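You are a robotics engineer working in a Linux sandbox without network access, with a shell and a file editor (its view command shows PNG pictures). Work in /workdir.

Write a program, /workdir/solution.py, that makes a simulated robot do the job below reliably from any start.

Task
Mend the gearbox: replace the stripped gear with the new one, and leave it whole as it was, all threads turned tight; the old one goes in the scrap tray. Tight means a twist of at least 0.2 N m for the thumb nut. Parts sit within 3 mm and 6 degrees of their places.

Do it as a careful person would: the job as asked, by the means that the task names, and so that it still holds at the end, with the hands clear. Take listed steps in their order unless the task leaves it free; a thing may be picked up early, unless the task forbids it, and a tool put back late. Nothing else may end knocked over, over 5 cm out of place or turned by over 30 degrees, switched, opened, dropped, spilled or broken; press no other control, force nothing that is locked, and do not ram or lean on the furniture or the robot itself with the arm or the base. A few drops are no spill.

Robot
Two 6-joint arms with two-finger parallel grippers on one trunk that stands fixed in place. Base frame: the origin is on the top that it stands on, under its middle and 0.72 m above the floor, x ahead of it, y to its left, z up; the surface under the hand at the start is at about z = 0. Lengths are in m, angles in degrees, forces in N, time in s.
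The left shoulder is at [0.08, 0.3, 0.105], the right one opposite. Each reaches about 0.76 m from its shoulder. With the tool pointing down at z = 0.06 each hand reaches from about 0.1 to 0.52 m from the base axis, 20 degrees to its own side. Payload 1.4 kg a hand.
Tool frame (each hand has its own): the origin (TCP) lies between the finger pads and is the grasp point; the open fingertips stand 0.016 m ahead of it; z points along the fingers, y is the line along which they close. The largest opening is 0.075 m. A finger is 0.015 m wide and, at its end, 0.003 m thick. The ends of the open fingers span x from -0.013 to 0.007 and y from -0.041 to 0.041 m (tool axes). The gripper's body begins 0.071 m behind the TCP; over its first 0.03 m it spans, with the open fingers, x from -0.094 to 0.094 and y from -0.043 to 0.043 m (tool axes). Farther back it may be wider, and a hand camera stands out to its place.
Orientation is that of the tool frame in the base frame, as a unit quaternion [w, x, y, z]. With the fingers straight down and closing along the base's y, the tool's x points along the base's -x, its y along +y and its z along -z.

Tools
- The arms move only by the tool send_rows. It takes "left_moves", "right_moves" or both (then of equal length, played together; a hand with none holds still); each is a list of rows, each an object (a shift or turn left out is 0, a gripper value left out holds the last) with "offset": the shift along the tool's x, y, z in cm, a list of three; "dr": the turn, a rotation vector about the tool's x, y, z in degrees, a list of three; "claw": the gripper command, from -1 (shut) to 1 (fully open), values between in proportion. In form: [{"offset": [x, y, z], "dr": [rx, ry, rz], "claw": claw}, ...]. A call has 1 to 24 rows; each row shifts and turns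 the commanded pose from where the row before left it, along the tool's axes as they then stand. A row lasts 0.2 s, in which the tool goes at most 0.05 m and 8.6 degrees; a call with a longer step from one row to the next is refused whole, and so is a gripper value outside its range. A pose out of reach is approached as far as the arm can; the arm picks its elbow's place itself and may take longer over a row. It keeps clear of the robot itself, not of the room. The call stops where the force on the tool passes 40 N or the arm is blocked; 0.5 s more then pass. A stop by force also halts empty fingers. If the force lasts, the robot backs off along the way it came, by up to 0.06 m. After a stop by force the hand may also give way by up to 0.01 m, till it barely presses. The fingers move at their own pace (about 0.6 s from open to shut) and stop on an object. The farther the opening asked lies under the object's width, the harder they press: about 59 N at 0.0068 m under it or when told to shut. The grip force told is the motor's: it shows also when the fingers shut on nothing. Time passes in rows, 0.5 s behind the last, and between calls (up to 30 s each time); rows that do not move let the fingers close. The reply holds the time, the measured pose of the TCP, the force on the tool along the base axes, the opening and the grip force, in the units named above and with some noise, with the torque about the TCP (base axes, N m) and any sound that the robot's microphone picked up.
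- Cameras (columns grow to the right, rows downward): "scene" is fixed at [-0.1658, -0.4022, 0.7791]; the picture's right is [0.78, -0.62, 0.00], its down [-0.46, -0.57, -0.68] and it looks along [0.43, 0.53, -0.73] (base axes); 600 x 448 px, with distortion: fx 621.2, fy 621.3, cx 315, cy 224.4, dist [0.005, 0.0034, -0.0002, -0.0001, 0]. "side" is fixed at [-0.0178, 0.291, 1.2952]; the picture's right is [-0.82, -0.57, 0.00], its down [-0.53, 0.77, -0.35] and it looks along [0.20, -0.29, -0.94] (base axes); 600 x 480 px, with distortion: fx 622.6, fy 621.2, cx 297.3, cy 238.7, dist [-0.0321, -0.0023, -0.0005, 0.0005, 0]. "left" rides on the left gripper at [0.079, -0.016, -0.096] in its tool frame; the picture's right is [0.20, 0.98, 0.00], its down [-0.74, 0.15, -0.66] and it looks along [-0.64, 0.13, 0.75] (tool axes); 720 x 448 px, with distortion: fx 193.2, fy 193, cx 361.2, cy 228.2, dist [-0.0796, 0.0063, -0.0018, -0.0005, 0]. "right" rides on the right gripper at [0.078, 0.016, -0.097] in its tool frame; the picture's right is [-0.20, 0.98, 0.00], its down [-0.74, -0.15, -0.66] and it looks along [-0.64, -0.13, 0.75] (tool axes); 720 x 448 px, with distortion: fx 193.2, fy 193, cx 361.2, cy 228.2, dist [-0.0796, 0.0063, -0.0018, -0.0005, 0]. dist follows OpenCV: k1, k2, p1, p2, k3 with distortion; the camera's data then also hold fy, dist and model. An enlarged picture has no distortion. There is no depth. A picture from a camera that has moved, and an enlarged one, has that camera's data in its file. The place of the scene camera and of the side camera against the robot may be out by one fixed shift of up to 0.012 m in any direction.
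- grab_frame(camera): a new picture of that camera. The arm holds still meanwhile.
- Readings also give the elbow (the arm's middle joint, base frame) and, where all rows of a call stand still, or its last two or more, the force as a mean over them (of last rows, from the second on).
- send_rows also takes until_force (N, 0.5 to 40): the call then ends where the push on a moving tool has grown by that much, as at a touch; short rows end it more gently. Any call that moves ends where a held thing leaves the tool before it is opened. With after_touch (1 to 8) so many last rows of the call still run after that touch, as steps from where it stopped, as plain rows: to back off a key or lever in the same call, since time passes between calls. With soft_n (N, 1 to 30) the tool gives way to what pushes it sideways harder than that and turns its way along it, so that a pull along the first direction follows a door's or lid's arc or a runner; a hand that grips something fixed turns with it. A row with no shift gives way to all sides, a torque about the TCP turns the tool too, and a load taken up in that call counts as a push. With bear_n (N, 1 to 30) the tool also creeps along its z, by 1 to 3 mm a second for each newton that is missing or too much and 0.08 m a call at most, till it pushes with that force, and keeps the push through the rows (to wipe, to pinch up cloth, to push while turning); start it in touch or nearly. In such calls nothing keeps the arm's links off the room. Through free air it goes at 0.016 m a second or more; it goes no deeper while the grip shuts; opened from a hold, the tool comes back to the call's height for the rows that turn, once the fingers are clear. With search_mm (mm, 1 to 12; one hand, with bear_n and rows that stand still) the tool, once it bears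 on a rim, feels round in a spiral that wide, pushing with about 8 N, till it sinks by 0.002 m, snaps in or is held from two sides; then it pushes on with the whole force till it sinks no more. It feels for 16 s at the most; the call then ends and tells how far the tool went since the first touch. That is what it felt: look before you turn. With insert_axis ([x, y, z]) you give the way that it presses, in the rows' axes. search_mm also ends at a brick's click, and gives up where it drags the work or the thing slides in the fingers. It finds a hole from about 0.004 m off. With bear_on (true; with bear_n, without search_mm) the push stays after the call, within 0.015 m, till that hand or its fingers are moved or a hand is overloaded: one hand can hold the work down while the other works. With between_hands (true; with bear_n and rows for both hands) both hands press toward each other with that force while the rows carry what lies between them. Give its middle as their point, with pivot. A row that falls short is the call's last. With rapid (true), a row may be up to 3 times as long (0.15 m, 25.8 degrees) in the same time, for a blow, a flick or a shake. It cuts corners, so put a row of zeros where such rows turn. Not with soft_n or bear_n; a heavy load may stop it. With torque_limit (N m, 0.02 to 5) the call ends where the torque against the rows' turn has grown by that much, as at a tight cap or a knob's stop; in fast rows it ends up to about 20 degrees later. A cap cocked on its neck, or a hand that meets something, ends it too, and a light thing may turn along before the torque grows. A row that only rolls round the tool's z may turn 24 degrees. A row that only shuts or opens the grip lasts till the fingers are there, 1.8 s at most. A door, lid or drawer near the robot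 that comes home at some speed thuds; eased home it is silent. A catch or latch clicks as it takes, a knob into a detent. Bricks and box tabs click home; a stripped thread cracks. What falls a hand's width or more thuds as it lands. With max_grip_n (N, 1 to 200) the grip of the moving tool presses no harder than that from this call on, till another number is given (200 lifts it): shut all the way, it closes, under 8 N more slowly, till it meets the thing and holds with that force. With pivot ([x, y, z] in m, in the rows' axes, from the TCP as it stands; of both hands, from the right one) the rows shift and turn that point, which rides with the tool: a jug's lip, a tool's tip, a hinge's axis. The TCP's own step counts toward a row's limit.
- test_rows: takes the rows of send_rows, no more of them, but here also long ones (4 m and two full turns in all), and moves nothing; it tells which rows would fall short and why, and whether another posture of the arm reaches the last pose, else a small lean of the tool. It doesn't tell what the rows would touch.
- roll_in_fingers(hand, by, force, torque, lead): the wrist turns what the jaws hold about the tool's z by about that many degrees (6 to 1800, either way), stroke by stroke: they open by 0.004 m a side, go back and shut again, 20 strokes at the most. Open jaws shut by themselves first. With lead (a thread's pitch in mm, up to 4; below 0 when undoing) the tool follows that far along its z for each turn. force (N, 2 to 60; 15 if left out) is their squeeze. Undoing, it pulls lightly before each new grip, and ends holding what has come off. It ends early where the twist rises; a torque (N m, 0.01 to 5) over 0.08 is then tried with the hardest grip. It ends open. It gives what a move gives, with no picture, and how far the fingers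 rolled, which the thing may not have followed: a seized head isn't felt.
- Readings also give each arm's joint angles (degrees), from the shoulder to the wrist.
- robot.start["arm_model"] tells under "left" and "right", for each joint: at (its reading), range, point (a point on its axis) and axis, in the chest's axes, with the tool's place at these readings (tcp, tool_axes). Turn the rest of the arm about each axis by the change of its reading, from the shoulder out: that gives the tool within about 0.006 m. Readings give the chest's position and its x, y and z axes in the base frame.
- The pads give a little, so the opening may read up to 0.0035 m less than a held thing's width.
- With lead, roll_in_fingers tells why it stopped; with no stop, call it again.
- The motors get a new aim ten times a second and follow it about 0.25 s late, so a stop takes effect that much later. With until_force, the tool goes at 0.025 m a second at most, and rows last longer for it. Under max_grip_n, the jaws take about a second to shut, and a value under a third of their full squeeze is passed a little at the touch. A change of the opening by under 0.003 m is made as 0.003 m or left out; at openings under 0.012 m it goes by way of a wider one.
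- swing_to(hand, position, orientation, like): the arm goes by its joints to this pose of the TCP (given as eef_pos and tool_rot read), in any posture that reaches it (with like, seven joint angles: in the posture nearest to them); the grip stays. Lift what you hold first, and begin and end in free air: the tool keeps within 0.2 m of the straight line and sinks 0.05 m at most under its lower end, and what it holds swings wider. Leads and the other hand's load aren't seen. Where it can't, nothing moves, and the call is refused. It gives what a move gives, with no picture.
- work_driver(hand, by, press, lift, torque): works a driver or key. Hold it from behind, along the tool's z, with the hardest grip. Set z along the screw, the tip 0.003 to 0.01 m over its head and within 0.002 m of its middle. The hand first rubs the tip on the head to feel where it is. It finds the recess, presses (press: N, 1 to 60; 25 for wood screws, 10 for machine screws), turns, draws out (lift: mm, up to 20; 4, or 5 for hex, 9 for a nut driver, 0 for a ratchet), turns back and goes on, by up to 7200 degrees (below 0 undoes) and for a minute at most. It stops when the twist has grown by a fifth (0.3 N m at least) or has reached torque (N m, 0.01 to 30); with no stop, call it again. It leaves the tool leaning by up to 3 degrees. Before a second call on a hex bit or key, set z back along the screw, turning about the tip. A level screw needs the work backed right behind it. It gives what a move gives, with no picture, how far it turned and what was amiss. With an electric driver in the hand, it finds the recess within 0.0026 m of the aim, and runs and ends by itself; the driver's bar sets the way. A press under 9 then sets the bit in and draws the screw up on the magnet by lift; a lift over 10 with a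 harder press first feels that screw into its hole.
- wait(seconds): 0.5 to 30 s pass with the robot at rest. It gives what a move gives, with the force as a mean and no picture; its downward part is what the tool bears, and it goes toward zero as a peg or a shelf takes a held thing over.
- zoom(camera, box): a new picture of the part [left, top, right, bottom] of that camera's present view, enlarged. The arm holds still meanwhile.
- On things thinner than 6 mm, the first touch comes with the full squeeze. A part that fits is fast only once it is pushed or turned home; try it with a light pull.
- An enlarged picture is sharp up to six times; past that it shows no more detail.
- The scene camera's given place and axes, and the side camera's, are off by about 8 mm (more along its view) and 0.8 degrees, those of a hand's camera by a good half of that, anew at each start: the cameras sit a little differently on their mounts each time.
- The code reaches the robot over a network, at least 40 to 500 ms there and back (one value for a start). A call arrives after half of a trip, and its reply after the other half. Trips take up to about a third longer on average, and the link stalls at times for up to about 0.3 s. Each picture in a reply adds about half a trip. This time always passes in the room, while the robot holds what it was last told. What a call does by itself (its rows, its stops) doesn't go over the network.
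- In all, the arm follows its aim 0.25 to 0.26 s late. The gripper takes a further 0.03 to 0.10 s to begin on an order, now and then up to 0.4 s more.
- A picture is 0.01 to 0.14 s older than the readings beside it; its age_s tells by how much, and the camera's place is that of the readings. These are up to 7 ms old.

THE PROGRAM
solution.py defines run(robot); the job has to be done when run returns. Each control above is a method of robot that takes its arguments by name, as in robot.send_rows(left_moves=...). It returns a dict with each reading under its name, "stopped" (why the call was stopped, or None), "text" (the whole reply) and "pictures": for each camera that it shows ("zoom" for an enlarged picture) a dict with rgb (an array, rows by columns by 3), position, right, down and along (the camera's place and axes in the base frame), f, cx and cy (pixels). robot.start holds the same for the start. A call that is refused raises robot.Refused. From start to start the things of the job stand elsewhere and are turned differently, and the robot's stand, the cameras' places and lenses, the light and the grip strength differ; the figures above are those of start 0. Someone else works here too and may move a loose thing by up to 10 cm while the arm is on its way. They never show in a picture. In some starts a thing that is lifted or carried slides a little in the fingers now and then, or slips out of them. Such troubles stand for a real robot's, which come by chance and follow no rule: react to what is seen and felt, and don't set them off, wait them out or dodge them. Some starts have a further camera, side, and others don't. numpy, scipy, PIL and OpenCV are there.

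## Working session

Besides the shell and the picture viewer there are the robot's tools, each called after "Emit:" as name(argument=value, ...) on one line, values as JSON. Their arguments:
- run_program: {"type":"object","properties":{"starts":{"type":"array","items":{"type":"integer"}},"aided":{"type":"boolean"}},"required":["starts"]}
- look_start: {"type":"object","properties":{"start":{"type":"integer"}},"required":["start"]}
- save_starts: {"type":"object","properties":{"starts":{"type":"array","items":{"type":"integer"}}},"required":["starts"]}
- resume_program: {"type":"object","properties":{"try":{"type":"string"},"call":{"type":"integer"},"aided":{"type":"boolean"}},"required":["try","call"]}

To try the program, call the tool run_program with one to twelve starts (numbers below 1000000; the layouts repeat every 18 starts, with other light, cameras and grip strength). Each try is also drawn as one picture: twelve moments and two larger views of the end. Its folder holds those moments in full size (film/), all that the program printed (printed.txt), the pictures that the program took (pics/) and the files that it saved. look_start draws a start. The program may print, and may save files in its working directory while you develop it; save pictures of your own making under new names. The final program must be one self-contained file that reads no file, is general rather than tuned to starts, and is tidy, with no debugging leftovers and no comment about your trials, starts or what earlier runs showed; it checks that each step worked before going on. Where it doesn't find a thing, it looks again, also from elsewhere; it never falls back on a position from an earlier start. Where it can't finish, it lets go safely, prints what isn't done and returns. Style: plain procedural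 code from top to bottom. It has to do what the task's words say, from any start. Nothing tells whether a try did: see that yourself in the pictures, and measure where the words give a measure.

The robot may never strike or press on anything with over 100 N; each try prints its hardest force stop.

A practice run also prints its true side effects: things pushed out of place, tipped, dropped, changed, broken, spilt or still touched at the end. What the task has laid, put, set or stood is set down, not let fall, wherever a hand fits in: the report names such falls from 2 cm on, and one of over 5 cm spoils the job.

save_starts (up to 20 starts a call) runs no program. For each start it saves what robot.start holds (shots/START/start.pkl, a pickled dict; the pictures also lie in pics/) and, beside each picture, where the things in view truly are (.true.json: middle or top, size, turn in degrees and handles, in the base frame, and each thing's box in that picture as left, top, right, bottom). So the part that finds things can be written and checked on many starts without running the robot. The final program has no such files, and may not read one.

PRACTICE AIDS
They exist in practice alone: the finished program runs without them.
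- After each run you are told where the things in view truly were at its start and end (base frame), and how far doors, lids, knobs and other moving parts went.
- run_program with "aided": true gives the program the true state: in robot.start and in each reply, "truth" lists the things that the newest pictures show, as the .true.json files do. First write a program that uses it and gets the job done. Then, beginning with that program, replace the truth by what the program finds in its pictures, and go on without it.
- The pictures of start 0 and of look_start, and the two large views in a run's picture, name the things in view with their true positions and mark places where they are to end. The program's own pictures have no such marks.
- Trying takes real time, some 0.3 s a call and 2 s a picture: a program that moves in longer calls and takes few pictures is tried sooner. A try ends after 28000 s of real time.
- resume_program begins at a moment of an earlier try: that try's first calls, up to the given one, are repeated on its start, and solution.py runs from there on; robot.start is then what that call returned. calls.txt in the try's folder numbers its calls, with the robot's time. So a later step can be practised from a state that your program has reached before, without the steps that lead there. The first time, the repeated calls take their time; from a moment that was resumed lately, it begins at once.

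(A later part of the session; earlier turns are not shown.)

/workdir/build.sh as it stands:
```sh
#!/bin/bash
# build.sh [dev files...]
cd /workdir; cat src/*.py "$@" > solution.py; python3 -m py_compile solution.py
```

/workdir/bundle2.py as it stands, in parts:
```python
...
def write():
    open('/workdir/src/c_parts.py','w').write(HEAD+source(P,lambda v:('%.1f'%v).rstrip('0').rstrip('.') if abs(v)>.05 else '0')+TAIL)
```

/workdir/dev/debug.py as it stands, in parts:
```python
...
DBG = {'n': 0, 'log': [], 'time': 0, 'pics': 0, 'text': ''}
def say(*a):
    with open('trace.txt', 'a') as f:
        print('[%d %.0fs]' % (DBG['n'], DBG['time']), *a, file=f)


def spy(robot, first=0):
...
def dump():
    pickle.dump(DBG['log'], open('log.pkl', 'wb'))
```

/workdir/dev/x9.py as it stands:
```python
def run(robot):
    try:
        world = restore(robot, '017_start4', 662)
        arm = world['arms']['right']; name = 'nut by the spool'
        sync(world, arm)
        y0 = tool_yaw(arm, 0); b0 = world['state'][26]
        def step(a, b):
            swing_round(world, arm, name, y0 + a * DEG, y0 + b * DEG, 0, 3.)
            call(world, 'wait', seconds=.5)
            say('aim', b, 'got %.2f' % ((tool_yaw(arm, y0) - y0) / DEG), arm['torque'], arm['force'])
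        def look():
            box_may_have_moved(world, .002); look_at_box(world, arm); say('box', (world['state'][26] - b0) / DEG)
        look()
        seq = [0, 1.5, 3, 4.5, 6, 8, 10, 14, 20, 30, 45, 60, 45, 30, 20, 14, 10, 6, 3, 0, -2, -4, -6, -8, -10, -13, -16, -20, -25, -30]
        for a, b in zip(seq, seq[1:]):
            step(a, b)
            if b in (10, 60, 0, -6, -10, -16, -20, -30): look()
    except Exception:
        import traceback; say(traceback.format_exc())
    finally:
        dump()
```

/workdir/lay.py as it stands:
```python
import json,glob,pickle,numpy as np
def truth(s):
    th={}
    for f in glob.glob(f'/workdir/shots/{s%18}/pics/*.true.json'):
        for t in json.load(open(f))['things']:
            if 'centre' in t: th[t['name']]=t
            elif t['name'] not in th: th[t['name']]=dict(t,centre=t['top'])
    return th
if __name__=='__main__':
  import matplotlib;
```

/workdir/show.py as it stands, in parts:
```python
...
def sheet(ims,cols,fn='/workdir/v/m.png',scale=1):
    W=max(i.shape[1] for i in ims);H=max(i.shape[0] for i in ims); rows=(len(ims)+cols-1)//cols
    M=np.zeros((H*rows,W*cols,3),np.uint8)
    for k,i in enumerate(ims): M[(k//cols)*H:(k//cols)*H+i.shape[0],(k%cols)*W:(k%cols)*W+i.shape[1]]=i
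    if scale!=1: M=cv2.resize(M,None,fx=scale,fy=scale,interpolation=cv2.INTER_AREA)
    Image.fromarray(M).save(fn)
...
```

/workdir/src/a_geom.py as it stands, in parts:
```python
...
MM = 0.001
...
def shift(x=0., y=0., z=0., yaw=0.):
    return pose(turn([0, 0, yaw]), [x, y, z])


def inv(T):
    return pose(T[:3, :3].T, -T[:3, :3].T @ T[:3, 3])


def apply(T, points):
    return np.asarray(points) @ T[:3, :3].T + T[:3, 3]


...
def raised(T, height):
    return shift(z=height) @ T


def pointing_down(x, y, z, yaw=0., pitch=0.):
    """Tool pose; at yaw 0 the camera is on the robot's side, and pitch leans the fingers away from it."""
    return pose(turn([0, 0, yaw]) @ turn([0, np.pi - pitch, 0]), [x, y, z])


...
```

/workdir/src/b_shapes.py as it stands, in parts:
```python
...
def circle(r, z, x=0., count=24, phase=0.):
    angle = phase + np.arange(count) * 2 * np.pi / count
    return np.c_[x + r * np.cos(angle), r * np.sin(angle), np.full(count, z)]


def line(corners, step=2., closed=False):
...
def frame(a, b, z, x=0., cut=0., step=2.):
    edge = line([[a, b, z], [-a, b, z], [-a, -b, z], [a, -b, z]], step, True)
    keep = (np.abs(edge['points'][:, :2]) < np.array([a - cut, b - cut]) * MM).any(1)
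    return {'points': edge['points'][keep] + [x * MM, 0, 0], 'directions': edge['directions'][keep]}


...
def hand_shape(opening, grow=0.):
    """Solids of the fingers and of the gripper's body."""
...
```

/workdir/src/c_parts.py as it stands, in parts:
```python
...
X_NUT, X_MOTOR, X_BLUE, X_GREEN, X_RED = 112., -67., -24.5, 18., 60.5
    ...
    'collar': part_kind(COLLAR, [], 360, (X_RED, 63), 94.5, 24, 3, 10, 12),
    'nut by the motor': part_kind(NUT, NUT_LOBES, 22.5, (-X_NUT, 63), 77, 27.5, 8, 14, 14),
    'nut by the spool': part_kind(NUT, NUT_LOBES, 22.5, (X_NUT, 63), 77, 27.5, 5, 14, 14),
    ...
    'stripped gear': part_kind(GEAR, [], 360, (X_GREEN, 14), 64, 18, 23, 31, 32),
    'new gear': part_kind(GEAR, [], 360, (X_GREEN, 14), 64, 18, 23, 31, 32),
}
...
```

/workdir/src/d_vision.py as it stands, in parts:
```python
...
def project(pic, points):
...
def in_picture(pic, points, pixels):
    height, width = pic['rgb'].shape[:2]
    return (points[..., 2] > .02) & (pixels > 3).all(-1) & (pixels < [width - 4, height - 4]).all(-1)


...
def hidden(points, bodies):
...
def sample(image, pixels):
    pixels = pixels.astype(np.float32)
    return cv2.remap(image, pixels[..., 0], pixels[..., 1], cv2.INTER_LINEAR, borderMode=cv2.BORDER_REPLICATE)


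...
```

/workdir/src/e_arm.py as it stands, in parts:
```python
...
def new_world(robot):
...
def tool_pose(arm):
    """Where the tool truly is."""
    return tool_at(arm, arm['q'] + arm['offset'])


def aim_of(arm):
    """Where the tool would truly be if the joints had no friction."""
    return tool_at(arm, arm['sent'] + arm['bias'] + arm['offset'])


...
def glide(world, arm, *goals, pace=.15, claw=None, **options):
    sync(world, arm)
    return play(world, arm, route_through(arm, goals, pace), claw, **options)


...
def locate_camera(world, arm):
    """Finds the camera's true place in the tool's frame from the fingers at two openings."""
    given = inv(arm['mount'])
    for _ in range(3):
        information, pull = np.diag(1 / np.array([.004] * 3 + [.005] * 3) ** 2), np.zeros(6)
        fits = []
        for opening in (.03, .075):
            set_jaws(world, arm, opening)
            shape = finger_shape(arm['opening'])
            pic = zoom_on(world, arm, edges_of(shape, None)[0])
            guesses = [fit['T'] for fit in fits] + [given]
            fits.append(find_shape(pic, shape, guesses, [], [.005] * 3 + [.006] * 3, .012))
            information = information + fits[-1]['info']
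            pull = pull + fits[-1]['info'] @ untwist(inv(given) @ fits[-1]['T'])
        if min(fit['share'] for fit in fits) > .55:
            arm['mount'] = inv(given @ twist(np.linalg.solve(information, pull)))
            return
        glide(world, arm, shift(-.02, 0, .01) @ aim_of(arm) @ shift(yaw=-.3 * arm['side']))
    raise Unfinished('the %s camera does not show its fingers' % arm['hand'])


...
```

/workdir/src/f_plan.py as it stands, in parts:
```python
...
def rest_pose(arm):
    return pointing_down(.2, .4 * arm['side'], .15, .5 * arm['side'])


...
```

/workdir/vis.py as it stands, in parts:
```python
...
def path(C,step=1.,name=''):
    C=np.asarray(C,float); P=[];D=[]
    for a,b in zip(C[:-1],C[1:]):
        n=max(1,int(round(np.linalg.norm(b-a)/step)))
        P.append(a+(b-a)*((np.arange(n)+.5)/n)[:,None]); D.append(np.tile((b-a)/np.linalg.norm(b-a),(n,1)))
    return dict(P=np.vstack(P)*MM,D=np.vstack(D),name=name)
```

```bash
cd /workdir
cat > dev/x12.py <<'E'


def run(robot):
    try:
        world = new_world(spy(robot)); DBG['world'] = world
        views = []
        for arm in world['arms'].values():
            T = aim_of(arm)
            glide(world, arm, pointing_down(T[0, 3] - .01, T[1, 3], .175, 0, .2), pointing_down(.24, .38 * arm['side'], .2, .35 * arm['side'], .05))
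            locate_camera(world, arm)
        for arm in world['arms'].values():
            s = arm['side']
            for P in (pointing_down(.24, .38 * s, .2, .35 * s, .05), pointing_down(.22, .15 * s, .2, -.2 * s, 0), pointing_down(.24, .27 * s, .2, -1. * s, 0)):
                glide(world, arm, P)
                pic = world['robot'].grab_frame(camera=arm['hand'])['pictures'][arm['hand']]
                views.append({'pic': pic, 'camera': tool_pose(arm) @ arm['mount'], 'mount': arm['mount'], 'opening': arm['opening'], 'hand': arm['hand'], 'q': arm['q'].copy()})
            glide(world, arm, rest_pose(arm))
        pickle.dump((views, {k: v for k, v in world.items() if k != 'robot'}), open('views.pkl', 'wb'))
    except Exception:
        import traceback; say(traceback.format_exc())
    finally:
        dump()
E
./build.sh dev/debug.py dev/x12.py; python3 - <<'E'
import sys; sys.path.insert(0,'/workdir')
from lay import *
for s in range(18):
    t=truth(s)
    f=lambda n: ('%.2f %5.2f %4d'%(*t[n]['centre'][:2],t[n].get('turn',t[n].get('yaw',0)))) if n in t else '-'*15
    print('%2d'%s,'| box',f('gearbox base'),'| tray',f('scrap tray'),'| gear',f('gear'),'| leaf',f('leaflet'), [k for k in t if k not in ('gearbox base','scrap tray','gear','leaflet','output gear','spacer','blue gear','pillar','gearbox cover','shaft collar','thumb nut','winch motor','spool','stripped gear')])
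print(truth(0)['leaflet'], truth(0)['scrap tray'])
E
```

```text
 0 | box 0.40 -0.01  -88 | tray 0.24  0.15  137 | gear 0.24 -0.18 -100 | leaf 0.59 -0.15  -95 []
 1 | box 0.23  0.22 -129 | tray 0.27  0.51  -87 | gear 0.33 -0.01   -3 | leaf 0.52  0.27  -84 []
 2 | box 0.18  0.05  -92 | tray 0.38  0.04 -138 | gear 0.39 -0.15 -153 | leaf 0.60 -0.10  -95 []
 3 | box 0.25 -0.05 -108 | tray 0.32  0.26  -87 | gear 0.33 -0.25  177 | leaf 0.57 -0.05  -86 []
 4 | box 0.32 -0.17  -76 | tray 0.32  0.16  -87 | gear 0.18 -0.06   59 | leaf --------------- []
 5 | box 0.21  0.02 -143 | tray 0.27  0.31  -87 | gear 0.26 -0.28  -46 | leaf 0.47  0.01  -86 []
 6 | box 0.20 -0.04  -80 | tray 0.32  0.26  -87 | gear 0.26 -0.25 -114 | leaf 0.55  0.02  -89 []
 7 | box 0.23  0.00 -119 | tray 0.32  0.26  -87 | gear 0.24 -0.27 -180 | leaf 0.55 -0.11  -81 []
 8 | box 0.36  0.04 -134 | tray 0.25  0.31    4 | gear 0.19 -0.18 -138 | leaf --------------- []
 9 | box 0.26 -0.04 -118 | tray 0.32  0.26  -87 | gear 0.43 -0.31  -48 | leaf --------------- []
10 | box 0.20 -0.01 -109 | tray 0.32  0.26  -87 | gear 0.28 -0.21  152 | leaf 0.53 -0.20 -109 []
11 | box 0.32  0.01 -109 | tray 0.32  0.26  -87 | gear 0.35 -0.27  147 | leaf 0.55 -0.00  -82 []
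12 | box 0.33 -0.10  -85 | tray 0.27  0.21  -87 | gear 0.16 -0.22 -127 | leaf 0.54 -0.01  -97 []
13 | box 0.27  0.03 -121 | tray 0.27  0.31  -87 | gear 0.22 -0.22   25 | leaf 0.50 -0.15  -91 []
14 | box 0.38 -0.17 -104 | tray 0.32  0.26  -87 | gear 0.23 -0.08   77 | leaf 0.60 -0.03  -93 []
15 | box 0.30  0.21  -50 | tray 0.27  0.56  -87 | gear 0.30 -0.03   21 | leaf 0.56  0.15  -94 []
16 | box 0.26  0.07  -55 | tray 0.32  0.36  -87 | gear 0.38 -0.30  -47 | leaf 0.55  0.08  -93 []
17 | box 0.31  0.29 -128 | tray 0.27  0.51  -87 | gear 0.25 -0.06 -104 | leaf 0.56  0.08  -93 []
{'name': 'leaflet', 'centre': [0.587, -0.15, 0.133], 'size': [0.42, 0.193, 0.265], 'yaw': -95.0, 'tilt': 0, 'foot_top_z': [0.0, 0.265], 'box': [-21, 153, 218, 470]} {'name': 'scrap tray', 'centre': [0.239, 0.153, 0.015], 'size': [0.15, 0.11, 0.03], 'yaw': 137.0, 'tilt': 0, 'foot_top_z': [0.0, 0.03], 'box': [117, -21, 226, 43]}
```

Emit:
run_program(starts=[36,37,38,41,44,45,46,50,51,53])

```text
start 36: the program ran to its end; ended at 35 s after 26 calls; force stops 0; side effects: none; picture: runs/025_start36/film.png
truly, at the start (base frame, m): gearbox base middle [0.399, -0.011, 0.038], turned -88.0 degrees; output gear middle [0.401, -0.071, 0.054], turned -88.0 degrees; spacer middle [0.398, 0.014, 0.019], turned -88.0 degrees; gear middle [0.239, -0.177, 0.016], turned -100.0 degrees; blue gear middle [0.398, 0.014, 0.04], turned -88.0 degrees; pillar middle [0.395, 0.101, 0.035], turned -88.0 degrees; pillar middle [0.402, -0.123, 0.035], turned -88.0 degrees; gearbox cover middle [0.399, -0.011, 0.063], turned -88.0 degrees; shaft collar middle [0.401, -0.071, 0.068], turned -88.0 degrees; thumb nut middle [0.395, 0.101, 0.07], turned -88.0 degrees; thumb nut middle [0.402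, -0.123, 0.07], turned -88.0 degrees; winch motor middle [0.396, 0.056, 0.082], turned -88.0 degrees; spool middle [0.401, -0.071, 0.088], turned -88.0 degrees; stripped gear middle [0.399, -0.029, 0.03], turned -88.0 degrees; scrap tray top [0.239, 0.153, 0.004], turned 137.0 degrees; scrap tray middle [0.239, 0.153, 0.015], turned 137.0 degrees
truly, at the end (base frame, m): gearbox base middle [0.399, -0.011, 0.038], turned -88.0 degrees; output gear middle [0.401, -0.071, 0.054], turned -88.0 degrees; gear middle [0.239, -0.177, 0.016], turned -100.0 degrees; blue gear middle [0.398, 0.014, 0.04], turned -88.0 degrees; pillar middle [0.395, 0.101, 0.035], turned -88.0 degrees; pillar middle [0.402, -0.123, 0.035], turned -88.0 degrees; gearbox cover middle [0.399, -0.011, 0.063], turned -88.0 degrees; shaft collar middle [0.401, -0.071, 0.068], turned -88.0 degrees; thumb nut middle [0.395, 0.101, 0.07], turned -88.0 degrees; thumb nut middle [0.402, -0.123, 0.07], turned -88.0 degrees; winch motor middle [0.396, 0.056, 0.082], turned -88.0 degrees; spool middle [0.401, -0.071, 0.088], turned -88.0 degrees; stripped gear middle [0.399, -0.029, 0.03], turned -88.0 degrees; scrap tray top [0.239, 0.153, 0.004], turned 137.0 degrees; scrap tray middle [0.239, 0.153, 0.015], turned 137.0 degrees

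start 37: the program ran to its end; ended at 32 s after 26 calls; force stops 0; side effects: none; picture: runs/025_start37/film.png
truly, at the start (base frame, m): gearbox base middle [0.235, 0.218, 0.038], turned -129.0 degrees; output gear middle [0.197, 0.171, 0.054], turned -129.0 degrees; spacer middle [0.25, 0.238, 0.019], turned -129.0 degrees; gear middle [0.325, -0.007, 0.016], turned -3.0 degrees; blue gear middle [0.25, 0.238, 0.04], turned -129.0 degrees; pillar middle [0.305, 0.306, 0.035], turned -129.0 degrees; pillar middle [0.165, 0.131, 0.035], turned -129.0 degrees; gearbox cover middle [0.235, 0.218, 0.063], turned -129.0 degrees; shaft collar middle [0.197, 0.171, 0.068], turned -129.0 degrees; thumb nut middle [0.305, 0.306, 0.07], turned -129.0 degrees; thumb nut middle [0.165, 0.131, 0.07], turned -129.0 degrees; winch motor middle [0.277, 0.271, 0.082], turned -129.0 degrees; spool middle [0.197, 0.171, 0.088], turned -129.0 degrees; stripped gear middle [0.224, 0.204, 0.03], turned -129.0 degrees; scrap tray top [0.274, 0.51, 0.004], turned -87.0 degrees; leaflet middle [0.52, 0.267, 0.133], turned -84.0 degrees
truly, at the end (base frame, m): gearbox base middle [0.235, 0.218, 0.038], turned -129.0 degrees; output gear middle [0.197, 0.171, 0.054], turned -129.0 degrees; spacer middle [0.25, 0.238, 0.019], turned -129.0 degrees; gear middle [0.325, -0.007, 0.016], turned -3.0 degrees; blue gear middle [0.25, 0.238, 0.04], turned -129.0 degrees; pillar middle [0.305, 0.306, 0.035], turned -129.0 degrees; pillar middle [0.165, 0.131, 0.035], turned -129.0 degrees; gearbox cover middle [0.235, 0.218, 0.063], turned -129.0 degrees; shaft collar middle [0.197, 0.171, 0.068], turned -129.0 degrees; thumb nut middle [0.305, 0.306, 0.07],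 turned -129.0 degrees; thumb nut middle [0.165, 0.131, 0.07], turned -129.0 degrees; winch motor middle [0.277, 0.271, 0.082], turned -129.0 degrees; spool middle [0.197, 0.171, 0.088], turned -129.0 degrees; stripped gear middle [0.224, 0.204, 0.03], turned -129.0 degrees; scrap tray top [0.274, 0.51, 0.004], turned -87.0 degrees; scrap tray middle [0.274, 0.51, 0.015], turned -87.0 degrees

start 38: the program ran to its end; ended at 39 s after 26 calls; force stops 0; side effects: none; picture: runs/025_start38/film.png
truly, at the start (base frame, m): gearbox base middle [0.183, 0.05, 0.038], turned -92.0 degrees; output gear middle [0.181, -0.01, 0.054], turned -92.0 degrees; gear middle [0.385, -0.149, 0.016], turned -153.0 degrees; blue gear middle [0.184, 0.075, 0.04], turned -92.0 degrees; pillar middle [0.188, 0.162, 0.035], turned -92.0 degrees; pillar middle [0.179, -0.061, 0.035], turned -92.0 degrees; gearbox cover middle [0.183, 0.05, 0.063], turned -92.0 degrees; thumb nut middle [0.188, 0.162, 0.07], turned -92.0 degrees; thumb nut middle [0.179, -0.062, 0.07], turned -92.0 degrees; winch motor middle [0.186, 0.117, 0.082], turned -92.0 degrees; spool middle [0.181, -0.01, 0.088], turned -92.0 degrees; stripped gear middle [0.182, 0.033, 0.03], turned -92.0 degrees; scrap tray top [0.379, 0.045, 0.004], turned -138.0 degrees; scrap tray middle [0.379, 0.045, 0.015], turned -138.0 degrees; leaflet middle [0.6, -0.103, 0.133], turned -95.0 degrees
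truly, at the end (base frame, m): gearbox base middle [0.183, 0.05, 0.038], turned -92.0 degrees; output gear middle [0.181, -0.01, 0.054], turned -92.0 degrees; gear middle [0.385, -0.149, 0.016], turned -153.0 degrees; blue gear middle [0.184, 0.075, 0.04], turned -92.0 degrees; pillar middle [0.188, 0.162, 0.035], turned -92.0 degrees; pillar middle [0.179, -0.061, 0.035], turned -92.0 degrees; gearbox cover middle [0.183, 0.05, 0.063], turned -92.0 degrees; shaft collar middle [0.181, -0.01, 0.068], turned -92.0 degrees; thumb nut middle [0.188, 0.162, 0.07], turned -92.0 degrees; thumb nut middle [0.179, -0.062, 0.07], turned -92.0 degrees; winch motor middle [0.186, 0.117, 0.082], turned -92.0 degrees; spool middle [0.181, -0.01, 0.088], turned -92.0 degrees; stripped gear middle [0.182, 0.033, 0.03], turned -92.0 degrees; scrap tray top [0.379, 0.045, 0.004], turned -138.0 degrees; scrap tray middle [0.379, 0.045, 0.015], turned -138.0 degrees

start 41: the program ran to its end; ended at 38 s after 31 calls; force stops 0; side effects: none; picture: runs/025_start41/film.png
truly, at the start (base frame, m): gearbox base middle [0.211, 0.024, 0.038], turned -143.0 degrees; output gear middle [0.162, -0.012, 0.054], turned -143.0 degrees; spacer middle [0.23, 0.038, 0.019], turned -143.0 degrees; gear middle [0.255, -0.28, 0.016], turned -46.0 degrees; blue gear middle [0.23, 0.038, 0.04], turned -143.0 degrees; pillar middle [0.3, 0.091, 0.035], turned -143.0 degrees; pillar middle [0.121, -0.043, 0.035], turned -143.0 degrees; gearbox cover middle [0.211, 0.024, 0.063], turned -143.0 degrees; shaft collar middle [0.162, -0.012, 0.068], turned -143.0 degrees; thumb nut middle [0.3, 0.091, 0.07], turned -143.0 degrees; thumb nut middle [0.121, -0.043, 0.07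], turned -143.0 degrees; winch motor middle [0.264, 0.064, 0.082], turned -143.0 degrees; spool middle [0.162, -0.012, 0.088], turned -143.0 degrees; stripped gear middle [0.196, 0.013, 0.03], turned -143.0 degrees; scrap tray top [0.274, 0.31, 0.004], turned -87.0 degrees; scrap tray middle [0.274, 0.31, 0.015], turned -87.0 degrees
truly, at the end (base frame, m): gearbox base middle [0.211, 0.024, 0.038], turned -143.0 degrees; output gear middle [0.162, -0.012, 0.054], turned -143.0 degrees; spacer middle [0.23, 0.038, 0.019], turned -143.0 degrees; gear middle [0.255, -0.28, 0.016], turned -46.0 degrees; blue gear middle [0.23, 0.038, 0.04], turned -143.0 degrees; pillar middle [0.3, 0.091, 0.035], turned -143.0 degrees; pillar middle [0.121, -0.043, 0.035], turned -143.0 degrees; gearbox cover middle [0.211, 0.024, 0.063], turned -143.0 degrees; shaft collar middle [0.162, -0.012, 0.068], turned -143.0 degrees; thumb nut middle [0.3, 0.091, 0.07], turned -143.0 degrees; thumb nut middle [0.121, -0.043, 0.07], turned -143.0 degrees; winch motor middle [0.264, 0.064, 0.082], turned -143.0 degrees; spool middle [0.162, -0.012, 0.088], turned -143.0 degrees; stripped gear middle [0.196, 0.013, 0.03], turned -143.0 degrees; scrap tray top [0.274, 0.31, 0.004], turned -87.0 degrees; scrap tray middle [0.274, 0.31, 0.015], turned -87.0 degrees

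start 44: the program ran to its end; ended at 23 s after 23 calls; force stops 0; side effects: none; picture: runs/025_start44/film.png
truly, at the start (base frame, m): gearbox base middle [0.362, 0.04, 0.038], turned -134.0 degrees; output gear middle [0.32, -0.003, 0.054], turned -134.0 degrees; spacer middle [0.379, 0.057, 0.019], turned -134.0 degrees; gear middle [0.188, -0.177, 0.016], turned -138.0 degrees; blue gear middle [0.379, 0.057, 0.04], turned -134.0 degrees; pillar middle [0.44, 0.12, 0.035], turned -134.0 degrees; pillar middle [0.284, -0.041, 0.035], turned -134.0 degrees; gearbox cover middle [0.362, 0.04, 0.063], turned -134.0 degrees; shaft collar middle [0.32, -0.003, 0.068], turned -134.0 degrees; thumb nut middle [0.44, 0.12, 0.07], turned -134.0 degrees; thumb nut middle [0.284, -0.041, 0.07], turned -134.0 degrees; winch motor middle [0.409, 0.088, 0.082], turned -134.0 degrees; spool middle [0.32, -0.003, 0.088], turned -134.0 degrees; stripped gear middle [0.35, 0.027, 0.03], turned -134.0 degrees; scrap tray top [0.249, 0.306, 0.004], turned 4.0 degrees; scrap tray middle [0.249, 0.306, 0.015], turned 4.0 degrees
truly, at the end (base frame, m): gearbox base middle [0.362, 0.04, 0.038], turned -134.0 degrees; output gear middle [0.32, -0.003, 0.054], turned -134.0 degrees; spacer middle [0.379, 0.057, 0.019], turned -134.0 degrees; gear middle [0.188, -0.177, 0.016], turned -138.0 degrees; blue gear middle [0.379, 0.057, 0.04], turned -134.0 degrees; pillar middle [0.44, 0.12, 0.035], turned -134.0 degrees; pillar middle [0.284, -0.041, 0.035], turned -134.0 degrees; gearbox cover middle [0.362, 0.04, 0.063], turned -134.0 degrees; shaft collar middle [0.32, -0.003, 0.068], turned -134.0 degrees; thumb nut middle [0.44, 0.12, 0.07],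 turned -134.0 degrees; thumb nut middle [0.284, -0.041, 0.07], turned -134.0 degrees; winch motor middle [0.409, 0.088, 0.082], turned -134.0 degrees; spool middle [0.32, -0.003, 0.088], turned -134.0 degrees; stripped gear middle [0.35, 0.027, 0.03], turned -134.0 degrees; scrap tray top [0.249, 0.306, 0.004], turned 4.0 degrees; scrap tray middle [0.249, 0.306, 0.015], turned 4.0 degrees

start 45: the program ran to its end; ended at 33 s after 26 calls; force stops 0; side effects: none; picture: runs/025_start45/film.png
truly, at the start (base frame, m): gearbox base middle [0.256, -0.044, 0.038], turned -118.0 degrees; output gear middle [0.228, -0.097, 0.054], turned -118.0 degrees; gear middle [0.427, -0.307, 0.016], turned -48.0 degrees; blue gear middle [0.268, -0.022, 0.04], turned -118.0 degrees; pillar middle [0.309, 0.055, 0.035], turned -118.0 degrees; pillar middle [0.204, -0.143, 0.035], turned -118.0 degrees; gearbox cover middle [0.256, -0.044, 0.063], turned -118.0 degrees; shaft collar middle [0.228, -0.097, 0.068], turned -118.0 degrees; thumb nut middle [0.309, 0.055, 0.07], turned -118.0 degrees; thumb nut middle [0.204, -0.143, 0.07], turned -118.0 degrees; winch motor middle [0.288, 0.015, 0.082], turned -118.0 degrees; spool middle [0.228, -0.097, 0.088], turned -118.0 degrees; stripped gear middle [0.248, -0.06, 0.03], turned -118.0 degrees; scrap tray top [0.324, 0.26, 0.004], turned -87.0 degrees; scrap tray middle [0.324, 0.26, 0.015], turned -87.0 degrees; leaflet middle [0.538, 0.025, 0.133], turned -93.0 degrees
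truly, at the end (base frame, m): gearbox base middle [0.256, -0.044, 0.038], turned -118.0 degrees; output gear middle [0.228, -0.097, 0.054], turned -118.0 degrees; gear middle [0.427, -0.307, 0.016], turned -48.0 degrees; blue gear middle [0.268, -0.022, 0.04], turned -118.0 degrees; pillar middle [0.309, 0.055, 0.035], turned -118.0 degrees; pillar middle [0.204, -0.143, 0.035], turned -118.0 degrees; gearbox cover middle [0.256, -0.044, 0.063], turned -118.0 degrees; thumb nut middle [0.309, 0.055, 0.07], turned -118.0 degrees; thumb nut middle [0.204, -0.143, 0.07], turned -118.0 degrees; winch motor middle [0.288, 0.015, 0.082], turned -118.0 degrees; spool middle [0.228, -0.097, 0.088], turned -118.0 degrees; stripped gear middle [0.248, -0.06, 0.03], turned -118.0 degrees; scrap tray top [0.324, 0.26, 0.004], turned -87.0 degrees; scrap tray middle [0.324, 0.26, 0.015], turned -87.0 degrees

start 46: the program ran to its end; ended at 41 s after 26 calls; force stops 0; side effects: none; picture: runs/025_start46/film.png
truly, at the start (base frame, m): gearbox base middle [0.2, -0.009, 0.038], turned -109.0 degrees; output gear middle [0.18, -0.066, 0.054], turned -109.0 degrees; gear middle [0.284, -0.214, 0.016], turned 152.0 degrees; blue gear middle [0.208, 0.014, 0.04], turned -109.0 degrees; pillar middle [0.237, 0.096, 0.035], turned -109.0 degrees; pillar middle [0.163, -0.115, 0.035], turned -109.0 degrees; gearbox cover middle [0.2, -0.009, 0.063], turned -109.0 degrees; shaft collar middle [0.18, -0.066, 0.068], turned -109.0 degrees; thumb nut middle [0.237, 0.096, 0.07], turned -109.0 degrees; thumb nut middle [0.163, -0.115, 0.07], turned -109.0 degrees; winch motor middle [0.222, 0.054, 0.082], turned -109.0 degrees; spool middle [0.18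, -0.066, 0.088], turned -109.0 degrees; stripped gear middle [0.194, -0.026, 0.03], turned -109.0 degrees; scrap tray top [0.324, 0.26, 0.004], turned -87.0 degrees; leaflet middle [0.53, -0.197, 0.133], turned -109.0 degrees; scrap tray middle [0.324, 0.26, 0.015], turned -87.0 degrees
truly, at the end (base frame, m): gearbox base middle [0.2, -0.009, 0.038], turned -109.0 degrees; output gear middle [0.18, -0.066, 0.054], turned -109.0 degrees; gear middle [0.284, -0.214, 0.016], turned 152.0 degrees; blue gear middle [0.208, 0.014, 0.04], turned -109.0 degrees; pillar middle [0.237, 0.096, 0.035], turned -109.0 degrees; pillar middle [0.163, -0.115, 0.035], turned -109.0 degrees; gearbox cover middle [0.2, -0.009, 0.063], turned -109.0 degrees; shaft collar middle [0.18, -0.066, 0.068], turned -109.0 degrees; thumb nut middle [0.237, 0.096, 0.07], turned -109.0 degrees; thumb nut middle [0.163, -0.115, 0.07], turned -109.0 degrees; winch motor middle [0.222, 0.054, 0.082], turned -109.0 degrees; spool middle [0.18, -0.066, 0.088], turned -109.0 degrees; stripped gear middle [0.194, -0.026, 0.03], turned -109.0 degrees; scrap tray top [0.324, 0.26, 0.004], turned -87.0 degrees; scrap tray middle [0.324, 0.26, 0.015], turned -87.0 degrees; leaflet middle [0.53, -0.197, 0.133], turned -109.0 degrees

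start 50: the program ran to its end; ended at 33 s after 26 calls; force stops 0; side effects: none; picture: runs/025_start50/film.png
truly, at the start (base frame, m): gearbox base middle [0.375, -0.167, 0.038], turned -104.0 degrees; output gear middle [0.36, -0.226, 0.054], turned -104.0 degrees; gear middle [0.233, -0.08, 0.016], turned 77.0 degrees; blue gear middle [0.381, -0.143, 0.04], turned -104.0 degrees; pillar middle [0.402, -0.059, 0.035], turned -104.0 degrees; pillar middle [0.347, -0.276, 0.035], turned -104.0 degrees; gearbox cover middle [0.375, -0.167, 0.063], turned -104.0 degrees; thumb nut middle [0.402, -0.059, 0.07], turned -104.0 degrees; thumb nut middle [0.347, -0.276, 0.07], turned -104.0 degrees; winch motor middle [0.391, -0.102, 0.082], turned -104.0 degrees; spool middle [0.36, -0.226, 0.088], turned -104.0 degrees; stripped gear middle [0.37, -0.184, 0.03], turned -104.0 degrees; scrap tray top [0.324, 0.26, 0.004], turned -87.0 degrees; scrap tray middle [0.324, 0.26, 0.015], turned -87.0 degrees; leaflet middle [0.599, -0.03, 0.133], turned -93.0 degrees
truly, at the end (base frame, m): gearbox base middle [0.375, -0.167, 0.038], turned -104.0 degrees; output gear middle [0.36, -0.226, 0.054], turned -104.0 degrees; gear middle [0.233, -0.08, 0.016], turned 77.0 degrees; blue gear middle [0.381, -0.143, 0.04], turned -104.0 degrees; pillar middle [0.402, -0.059, 0.035], turned -104.0 degrees; pillar middle [0.347, -0.276, 0.035], turned -104.0 degrees; gearbox cover middle [0.375, -0.167, 0.063], turned -104.0 degrees; shaft collar middle [0.36, -0.226, 0.068], turned -104.0 degrees; thumb nut middle [0.402, -0.059, 0.07], turned -104.0 degrees; thumb nut middle [0.347, -0.276, 0.07], turned -104.0 degrees; winch motor middle [0.391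, -0.102, 0.082], turned -104.0 degrees; spool middle [0.36, -0.226, 0.088], turned -104.0 degrees; stripped gear middle [0.37, -0.184, 0.03], turned -104.0 degrees; scrap tray top [0.324, 0.26, 0.004], turned -87.0 degrees; scrap tray middle [0.324, 0.26, 0.015], turned -87.0 degrees

start 51: the program ran to its end; ended at 35 s after 26 calls; force stops 0; side effects: none; picture: runs/025_start51/film.png
truly, at the start (base frame, m): gearbox base middle [0.303, 0.208, 0.038], turned -50.0 degrees; output gear middle [0.342, 0.162, 0.054], turned -50.0 degrees; gear middle [0.297, -0.03, 0.016], turned 21.0 degrees; blue gear middle [0.287, 0.227, 0.04], turned -50.0 degrees; pillar middle [0.23, 0.293, 0.035], turned -50.0 degrees; pillar middle [0.375, 0.123, 0.035], turned -50.0 degrees; gearbox cover middle [0.303, 0.208, 0.063], turned -50.0 degrees; thumb nut middle [0.23, 0.293, 0.07], turned -50.0 degrees; thumb nut middle [0.375, 0.123, 0.07], turned -50.0 degrees; winch motor middle [0.259, 0.259, 0.082], turned -50.0 degrees; spool middle [0.342, 0.162, 0.088], turned -50.0 degrees; stripped gear middle [0.314, 0.195, 0.03], turned -50.0 degrees; scrap tray top [0.274, 0.56, 0.004], turned -87.0 degrees; leaflet middle [0.556, 0.152, 0.133], turned -94.0 degrees; scrap tray middle [0.274, 0.56, 0.015], turned -87.0 degrees
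truly, at the end (base frame, m): gearbox base middle [0.303, 0.208, 0.038], turned -50.0 degrees; output gear middle [0.342, 0.162, 0.054], turned -50.0 degrees; gear middle [0.297, -0.03, 0.016], turned 21.0 degrees; blue gear middle [0.287, 0.227, 0.04], turned -50.0 degrees; pillar middle [0.23, 0.293, 0.035], turned -50.0 degrees; pillar middle [0.375, 0.123, 0.035], turned -50.0 degrees; gearbox cover middle [0.303, 0.208, 0.063], turned -50.0 degrees; thumb nut middle [0.23, 0.293, 0.07], turned -50.0 degrees; thumb nut middle [0.375, 0.123, 0.07], turned -50.0 degrees; winch motor middle [0.259, 0.259, 0.082], turned -50.0 degrees; spool middle [0.342, 0.162, 0.088], turned -50.0 degrees; stripped gear middle [0.314, 0.195, 0.03], turned -50.0 degrees; scrap tray top [0.274, 0.56, 0.004], turned -87.0 degrees; scrap tray middle [0.274, 0.56, 0.015], turned -87.0 degrees; leaflet middle [0.556, 0.152, 0.133], turned -94.0 degrees

start 53: the program ran to its end; ended at 42 s after 26 calls; force stops 0; side effects: none; picture: runs/025_start53/film.png
truly, at the start (base frame, m): gearbox base middle [0.313, 0.288, 0.038], turned -128.0 degrees; output gear middle [0.276, 0.24, 0.054], turned -128.0 degrees; gear middle [0.253, -0.063, 0.016], turned -104.0 degrees; blue gear middle [0.328, 0.307, 0.04], turned -128.0 degrees; pillar middle [0.381, 0.376, 0.035], turned -128.0 degrees; pillar middle [0.244, 0.199, 0.035], turned -128.0 degrees; gearbox cover middle [0.313, 0.288, 0.063], turned -128.0 degrees; thumb nut middle [0.381, 0.376, 0.07], turned -128.0 degrees; thumb nut middle [0.244, 0.199, 0.07], turned -128.0 degrees; winch motor middle [0.354, 0.341, 0.082], turned -128.0 degrees; spool middle [0.276, 0.24, 0.088], turned -128.0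 degrees; stripped gear middle [0.302, 0.273, 0.03], turned -128.0 degrees; scrap tray top [0.274, 0.51, 0.004], turned -87.0 degrees; leaflet middle [0.559, 0.081, 0.133], turned -93.0 degrees; scrap tray middle [0.274, 0.51, 0.015], turned -87.0 degrees
truly, at the end (base frame, m): gearbox base middle [0.313, 0.288, 0.038], turned -128.0 degrees; output gear middle [0.276, 0.24, 0.054], turned -128.0 degrees; gear middle [0.253, -0.063, 0.016], turned -104.0 degrees; blue gear middle [0.328, 0.307, 0.04], turned -128.0 degrees; pillar middle [0.381, 0.376, 0.035], turned -128.0 degrees; pillar middle [0.244, 0.199, 0.035], turned -128.0 degrees; gearbox cover middle [0.313, 0.288, 0.063], turned -128.0 degrees; thumb nut middle [0.381, 0.376, 0.07], turned -128.0 degrees; thumb nut middle [0.244, 0.199, 0.07], turned -128.0 degrees; winch motor middle [0.354, 0.341, 0.082], turned -128.0 degrees; spool middle [0.276, 0.24, 0.088], turned -128.0 degrees; stripped gear middle [0.302, 0.273, 0.03], turned -128.0 degrees; scrap tray top [0.274, 0.51, 0.004], turned -87.0 degrees; scrap tray middle [0.274, 0.51, 0.015], turned -87.0 degrees
```

```bash
cd /workdir
for d in runs/025*; do echo $d $(grep -c fit $d/trace.txt) $(grep -v -e zoom -e grab $d/trace.txt | grep -o 'share 0...' | tr '\n' ' ' | sed 's/share //g') $(ls $d/views.pkl); done; grep -v zoom runs/025_start44/trace.txt | tail -12 | cut -c1-200; grep -v zoom runs/025_start41/trace.txt | cut -c1-200 | head -20
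cat > sv.py <<'E'
exec(open('/workdir/show.py').read().split("if __name__")[0])
from lay import truth
def load(s): return pickle.load(open(glob.glob('/workdir/runs/025_start%d'%s)[0]+'/views.pkl','rb'))
E
python3 - <<'E'
exec(open('/workdir/sv.py').read())
v,w=load(36)
sheet([x['pic']['rgb'] for x in v],3,scale=.62)
E
```

```text
runs/025_start36 4 0.81 0.91 0.80 0.89 runs/025_start36/views.pkl
runs/025_start37 4 0.87 0.90 0.68 0.88 runs/025_start37/views.pkl
runs/025_start38 4 0.87 0.92 0.86 0.90 runs/025_start38/views.pkl
runs/025_start41 6 0.52 0.91 0.82 0.90 0.77 0.91 runs/025_start41/views.pkl
runs/025_start44 8 0.87 0.91 0.28 0.88 0.32 0.86 0.25 0.61
runs/025_start45 4 0.79 0.91 0.84 0.92 runs/025_start45/views.pkl
runs/025_start46 4 0.84 0.91 0.83 0.91 runs/025_start46/views.pkl
runs/025_start50 4 0.81 0.92 0.86 0.91 runs/025_start50/views.pkl
runs/025_start51 4 0.87 0.90 0.79 0.92 runs/025_start51/views.pkl
runs/025_start53 4 0.87 0.86 0.72 0.91 runs/025_start53/views.pkl
[15 15s]   fit locate_camera p15 share 0.32 good 42 [-7.28 -2.23 -1.98 -0.14 -0.17  0.05]
[17 17s]   fit locate_camera p17 share 0.86 good 127 [-3.71 -0.68  8.08  0.47 -0.11 -0.26]
[20 20s]   fit locate_camera p20 share 0.25 good 31 [-6.21 -2.11 -3.98 -0.35 -0.22 -0.18]
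[22 22s]   fit locate_camera p22 share 0.61 good 90 [-3.52  0.04  7.25  0.21  0.2   0.09]
[23 23s] Traceback (most recent call last):
  File "solution.py", line 1324, in run
    locate_camera(world, arm)
    ~~~~~~~~~~~~~^^^^^^^^^^^^
  File "solution.py", line 714, in locate_camera
    raise Unfinished('the %s camera does not show its fingers' % arm['hand'])
<run_path>.Unfinished: the right camera does not show its fingers

[4 5s]   fit locate_camera p4 share 0.52 good 64 [-1.72  3.55  6.94 -0.55  0.24  0.15]
[6 6s]   fit locate_camera p6 share 0.91 good 134 [-0.84 -0.07  1.11  0.25 -0.16 -0.01]
[9 9s]   fit locate_camera p9 share 0.82 good 100 [-2.26  3.49  7.83 -0.37 -0.06  0.16]
[11 10s]   fit locate_camera p11 share 0.90 good 132 [-0.33  0.02  0.2   0.12  0.08  0.05]
[15 15s]   fit locate_camera p15 share 0.77 good 104 [ 2.51 -0.6  -6.97  0.62 -0.16 -0.14]
[17 16s]   fit locate_camera p17 share 0.91 good 133 [-0.46 -0.15  0.37 -0.1   0.12  0.07]ls: cannot access 'runs/025_start44/views.pkl': No such file or directory
```

View /workdir/v/m.png

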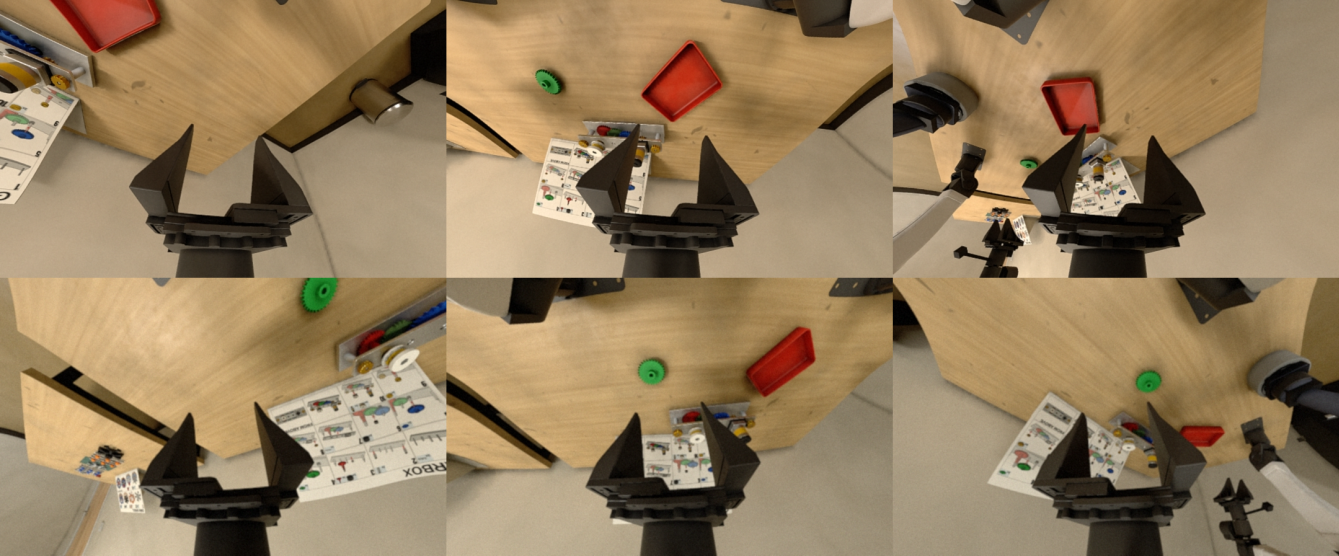

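```bash
cd /workdir; python3 - <<'E'
s=open('src/e_arm.py').read()
s=s.replace("for opening in (.03, .075):","for opening in (.075, .03):")
s=s.replace("guesses = [fit['T'] for fit in fits] + [given]","guesses = [fit['T'] for fit in fits] + [raised(given, depth) for depth in (0, -.006, .006)]")
s=s.replace("[.005] * 3 + [.006] * 3, .012))","[.006] * 3 + [.006] * 3, .012))")
open('src/e_arm.py','w').write(s)
E
cat > src/da_colour.py <<'E'


# ---------------------------------------------------------------- finding things by their colours
# A look is a list of (colour, weight, points); the points of one entry lie at one height.

CELL = .004
GRID = np.dstack(np.meshgrid(np.arange(0, .68, CELL), np.arange(-.7, .7, CELL), indexing='ij'))


def colours(pic):
    """Soft masks for each colour, judged against the table's wood."""
    if 'colours' not in pic:
        red, green, blue = np.log(cv2.GaussianBlur(pic['rgb'].astype(np.float32), (0, 0), .6) + 8).transpose(2, 0, 1)
        warm, cold = red - green, blue - green
        wood = (warm > .1) & (warm < .5) & (cold > -.9) & (cold < -.2) & (green > 4)
        wood[len(wood) // 2:] = False
        warm, cold, light = (channel - np.median(channel[wood]) if wood.any() else channel - np.median(channel)
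                             for channel in (warm, cold, green))

        def within(value, low, high, soft):
            return np.clip(np.minimum(value - low, high - value) / soft + .5, 0, 1)

        grey = within(cold, .13, .65, .1) * within(warm, -.33, .05, .1)
        masks = {'red': within(warm, .55, 9, .3),
                 'green': within(warm, -9, -.55, .2) * within(cold, -9, .05, .3),
                 'dull green': within(warm, -.75, -.27, .12) * within(cold, -.25, .4, .2),
                 'blue': within(cold, .7, 9, .3) * within(warm, -9, -.3, .2),
                 'yellow': within(cold, -9, -.45, .25) * within(warm, -.2, .45, .2),
                 'grey': grey * within(light, -1.4, 9, .4),
                 'black': within(light, -9, -1, .4) * within(warm, -.35, .15, .15),
                 'wood': within(cold, -.55, .11, .1) * within(warm, -.11, .33, .1) * within(light, -1.2, 9, .4)}
        pic['colours'] = dict(masks, thing=1 - masks['wood'])
    return pic['colours']


def patch(colour, weight, radii, z, x=0.):
    return colour, weight, np.vstack([circle(r, z, x, 4 + int(r / 2)) for r in radii]) * MM


def strip(colour, weight, corners, step=12., closed=False):
    return colour, weight, line(corners, step, closed)['points']


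def border(colour, weight, a, b, z):
    return colour, weight, frame(a, b, z, step=14.)['points']


def round_look(colour, radius, z):
    return [patch(colour, 2, (.45 * radius, .8 * radius), z), patch('wood', 1, [radius + 7 + z / 3], 0)]


LOOKS = {
    'gearbox': [border('thing', 3, 125, 35, 14), border('grey', 1, 125, 34, 14), border('wood', 2, 140, 50, 0),
                patch('red', .7, (20, 26), 22, X_RED)],
    'tray': [border('red', 2, 71, 51, 28), border('red', 1, 45, 25, 4), border('wood', 2, 86, 66, 15)],
    'leaflet': [strip('grey', 1, [[-200, 12, 30], [200, 12, 30]]), strip('grey', 1, [[-200, 60, 150], [200, 60, 150]]),
                strip('thing', 2, [[-200, 4, 10], [200, 4, 10]]), strip('wood', 2, [[-200, -12, 0], [200, -12, 0]]),
                strip('wood', 1, [[-226, 0, 0], [-226, 40, 0]]), strip('wood', 1, [[226, 0, 0], [226, 40, 0]])],
    'spool': round_look('grey', 21, 25), 'collar': round_look('grey', 12, 8), 'spacer': round_look('grey', 8, 8),
    'nut by the motor': round_look('yellow', 13, 10), 'nut by the spool': round_look('yellow', 13, 10),
    'blue gear': round_look('blue', 29, 19), 'new gear': round_look('green', 29, 19),
    'stripped gear': round_look('dull green', 29, 19),
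    'motor': [patch('black', 1, (5, 12), 93), patch('yellow', .5, [14], 72), patch('thing', 2, [10], 40),
              patch('thing', 2, [6], 8), patch('wood', 1, [40], 0)],
    'cover': [border('grey', 2, 122, 18, 7), border('wood', 2, 138, 34, 3)],
}
LEAFLET = np.array([[x, y, z] for z in np.linspace(0, .265, 19) for x in np.linspace(-.21, .21, 22)
                    for y in (.4 * z, .193 - .33 * z) if y == .4 * z or abs(x) > .2])


def on_grid(view, z):
    """The pixels of the table's grid raised to z, and where the view shows it."""
    points = apply(inv(view['camera']), np.dstack([GRID, np.full(GRID.shape[:2], z)]))
    pixels = project(view['pic'], points)
    seen = in_picture(view['pic'], points, pixels) & (np.linalg.norm(points, axis=2) < 2.6 * points[..., 2])
    seen[seen] = ~hidden(points[seen], view['hiding'])
    return pixels, seen


def match_look(view, look, yaws):
    """How well the look fits at each cell of the grid, at its best yaw; and that yaw."""
    pad = int(max(np.linalg.norm(points[:, :2], axis=1).max() for _, _, points in look) / CELL) + 2
    levels = {z: on_grid(view, z) for z in {points[0, 2] for _, _, points in look}}
    layers = []
    for colour, _, points in look:
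        pixels, seen = levels[points[0, 2]]
        layer = np.where(seen, sample(colours(view['pic'])[colour], pixels), .3).astype(np.float32)
        layers.append(np.pad(cv2.GaussianBlur(layer, (0, 0), .5), pad, constant_values=.3))
    rows, columns = GRID.shape[:2]
    scores = np.zeros((len(yaws), rows, columns), np.float32)
    for score, yaw in zip(scores, yaws):
        for layer, (_, weight, points) in zip(layers, look):
            cells = np.round(apply(shift(yaw=yaw), points)[:, :2] / CELL).astype(int) + pad
            score += weight * np.log(sum(layer[i:i + rows, j:j + columns] for i, j in cells) / len(cells) + .03)
    return np.exp(scores.max(0) / sum(weight for _, weight, _ in look)), np.asarray(yaws)[scores.argmax(0)]
E
cat >> sv.py <<'E'
def views_of(s):
    V,w=load(s)
    for v in V: v['hiding']=[(hand_shape(v['opening'],2),inv(v['mount']))]
    return V,w
def classpic(pic):
    c=colours(pic); out=np.zeros(pic['rgb'].shape)
    for k,col in dict(red=(255,0,0),green=(0,255,0),blue=(0,0,255),yellow=(255,255,0),grey=(200,200,200),black=(90,0,90),wood=(120,80,40),**{'dull green':(0,160,160)}).items(): out+=c[k][...,None]*col
    return np.clip(out,0,255).astype(np.uint8)
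E
python3 - <<'E'
exec(open('/workdir/sv.py').read())
ims=[]
for s,k in ((37,1),(41,4),(53,0)):
    V,w=views_of(s); ims+=[V[k]['pic']['rgb'][:330],classpic(V[k]['pic'])[:330]]
sheet(ims,2,scale=.9)
E
```

```text
(no output)
```

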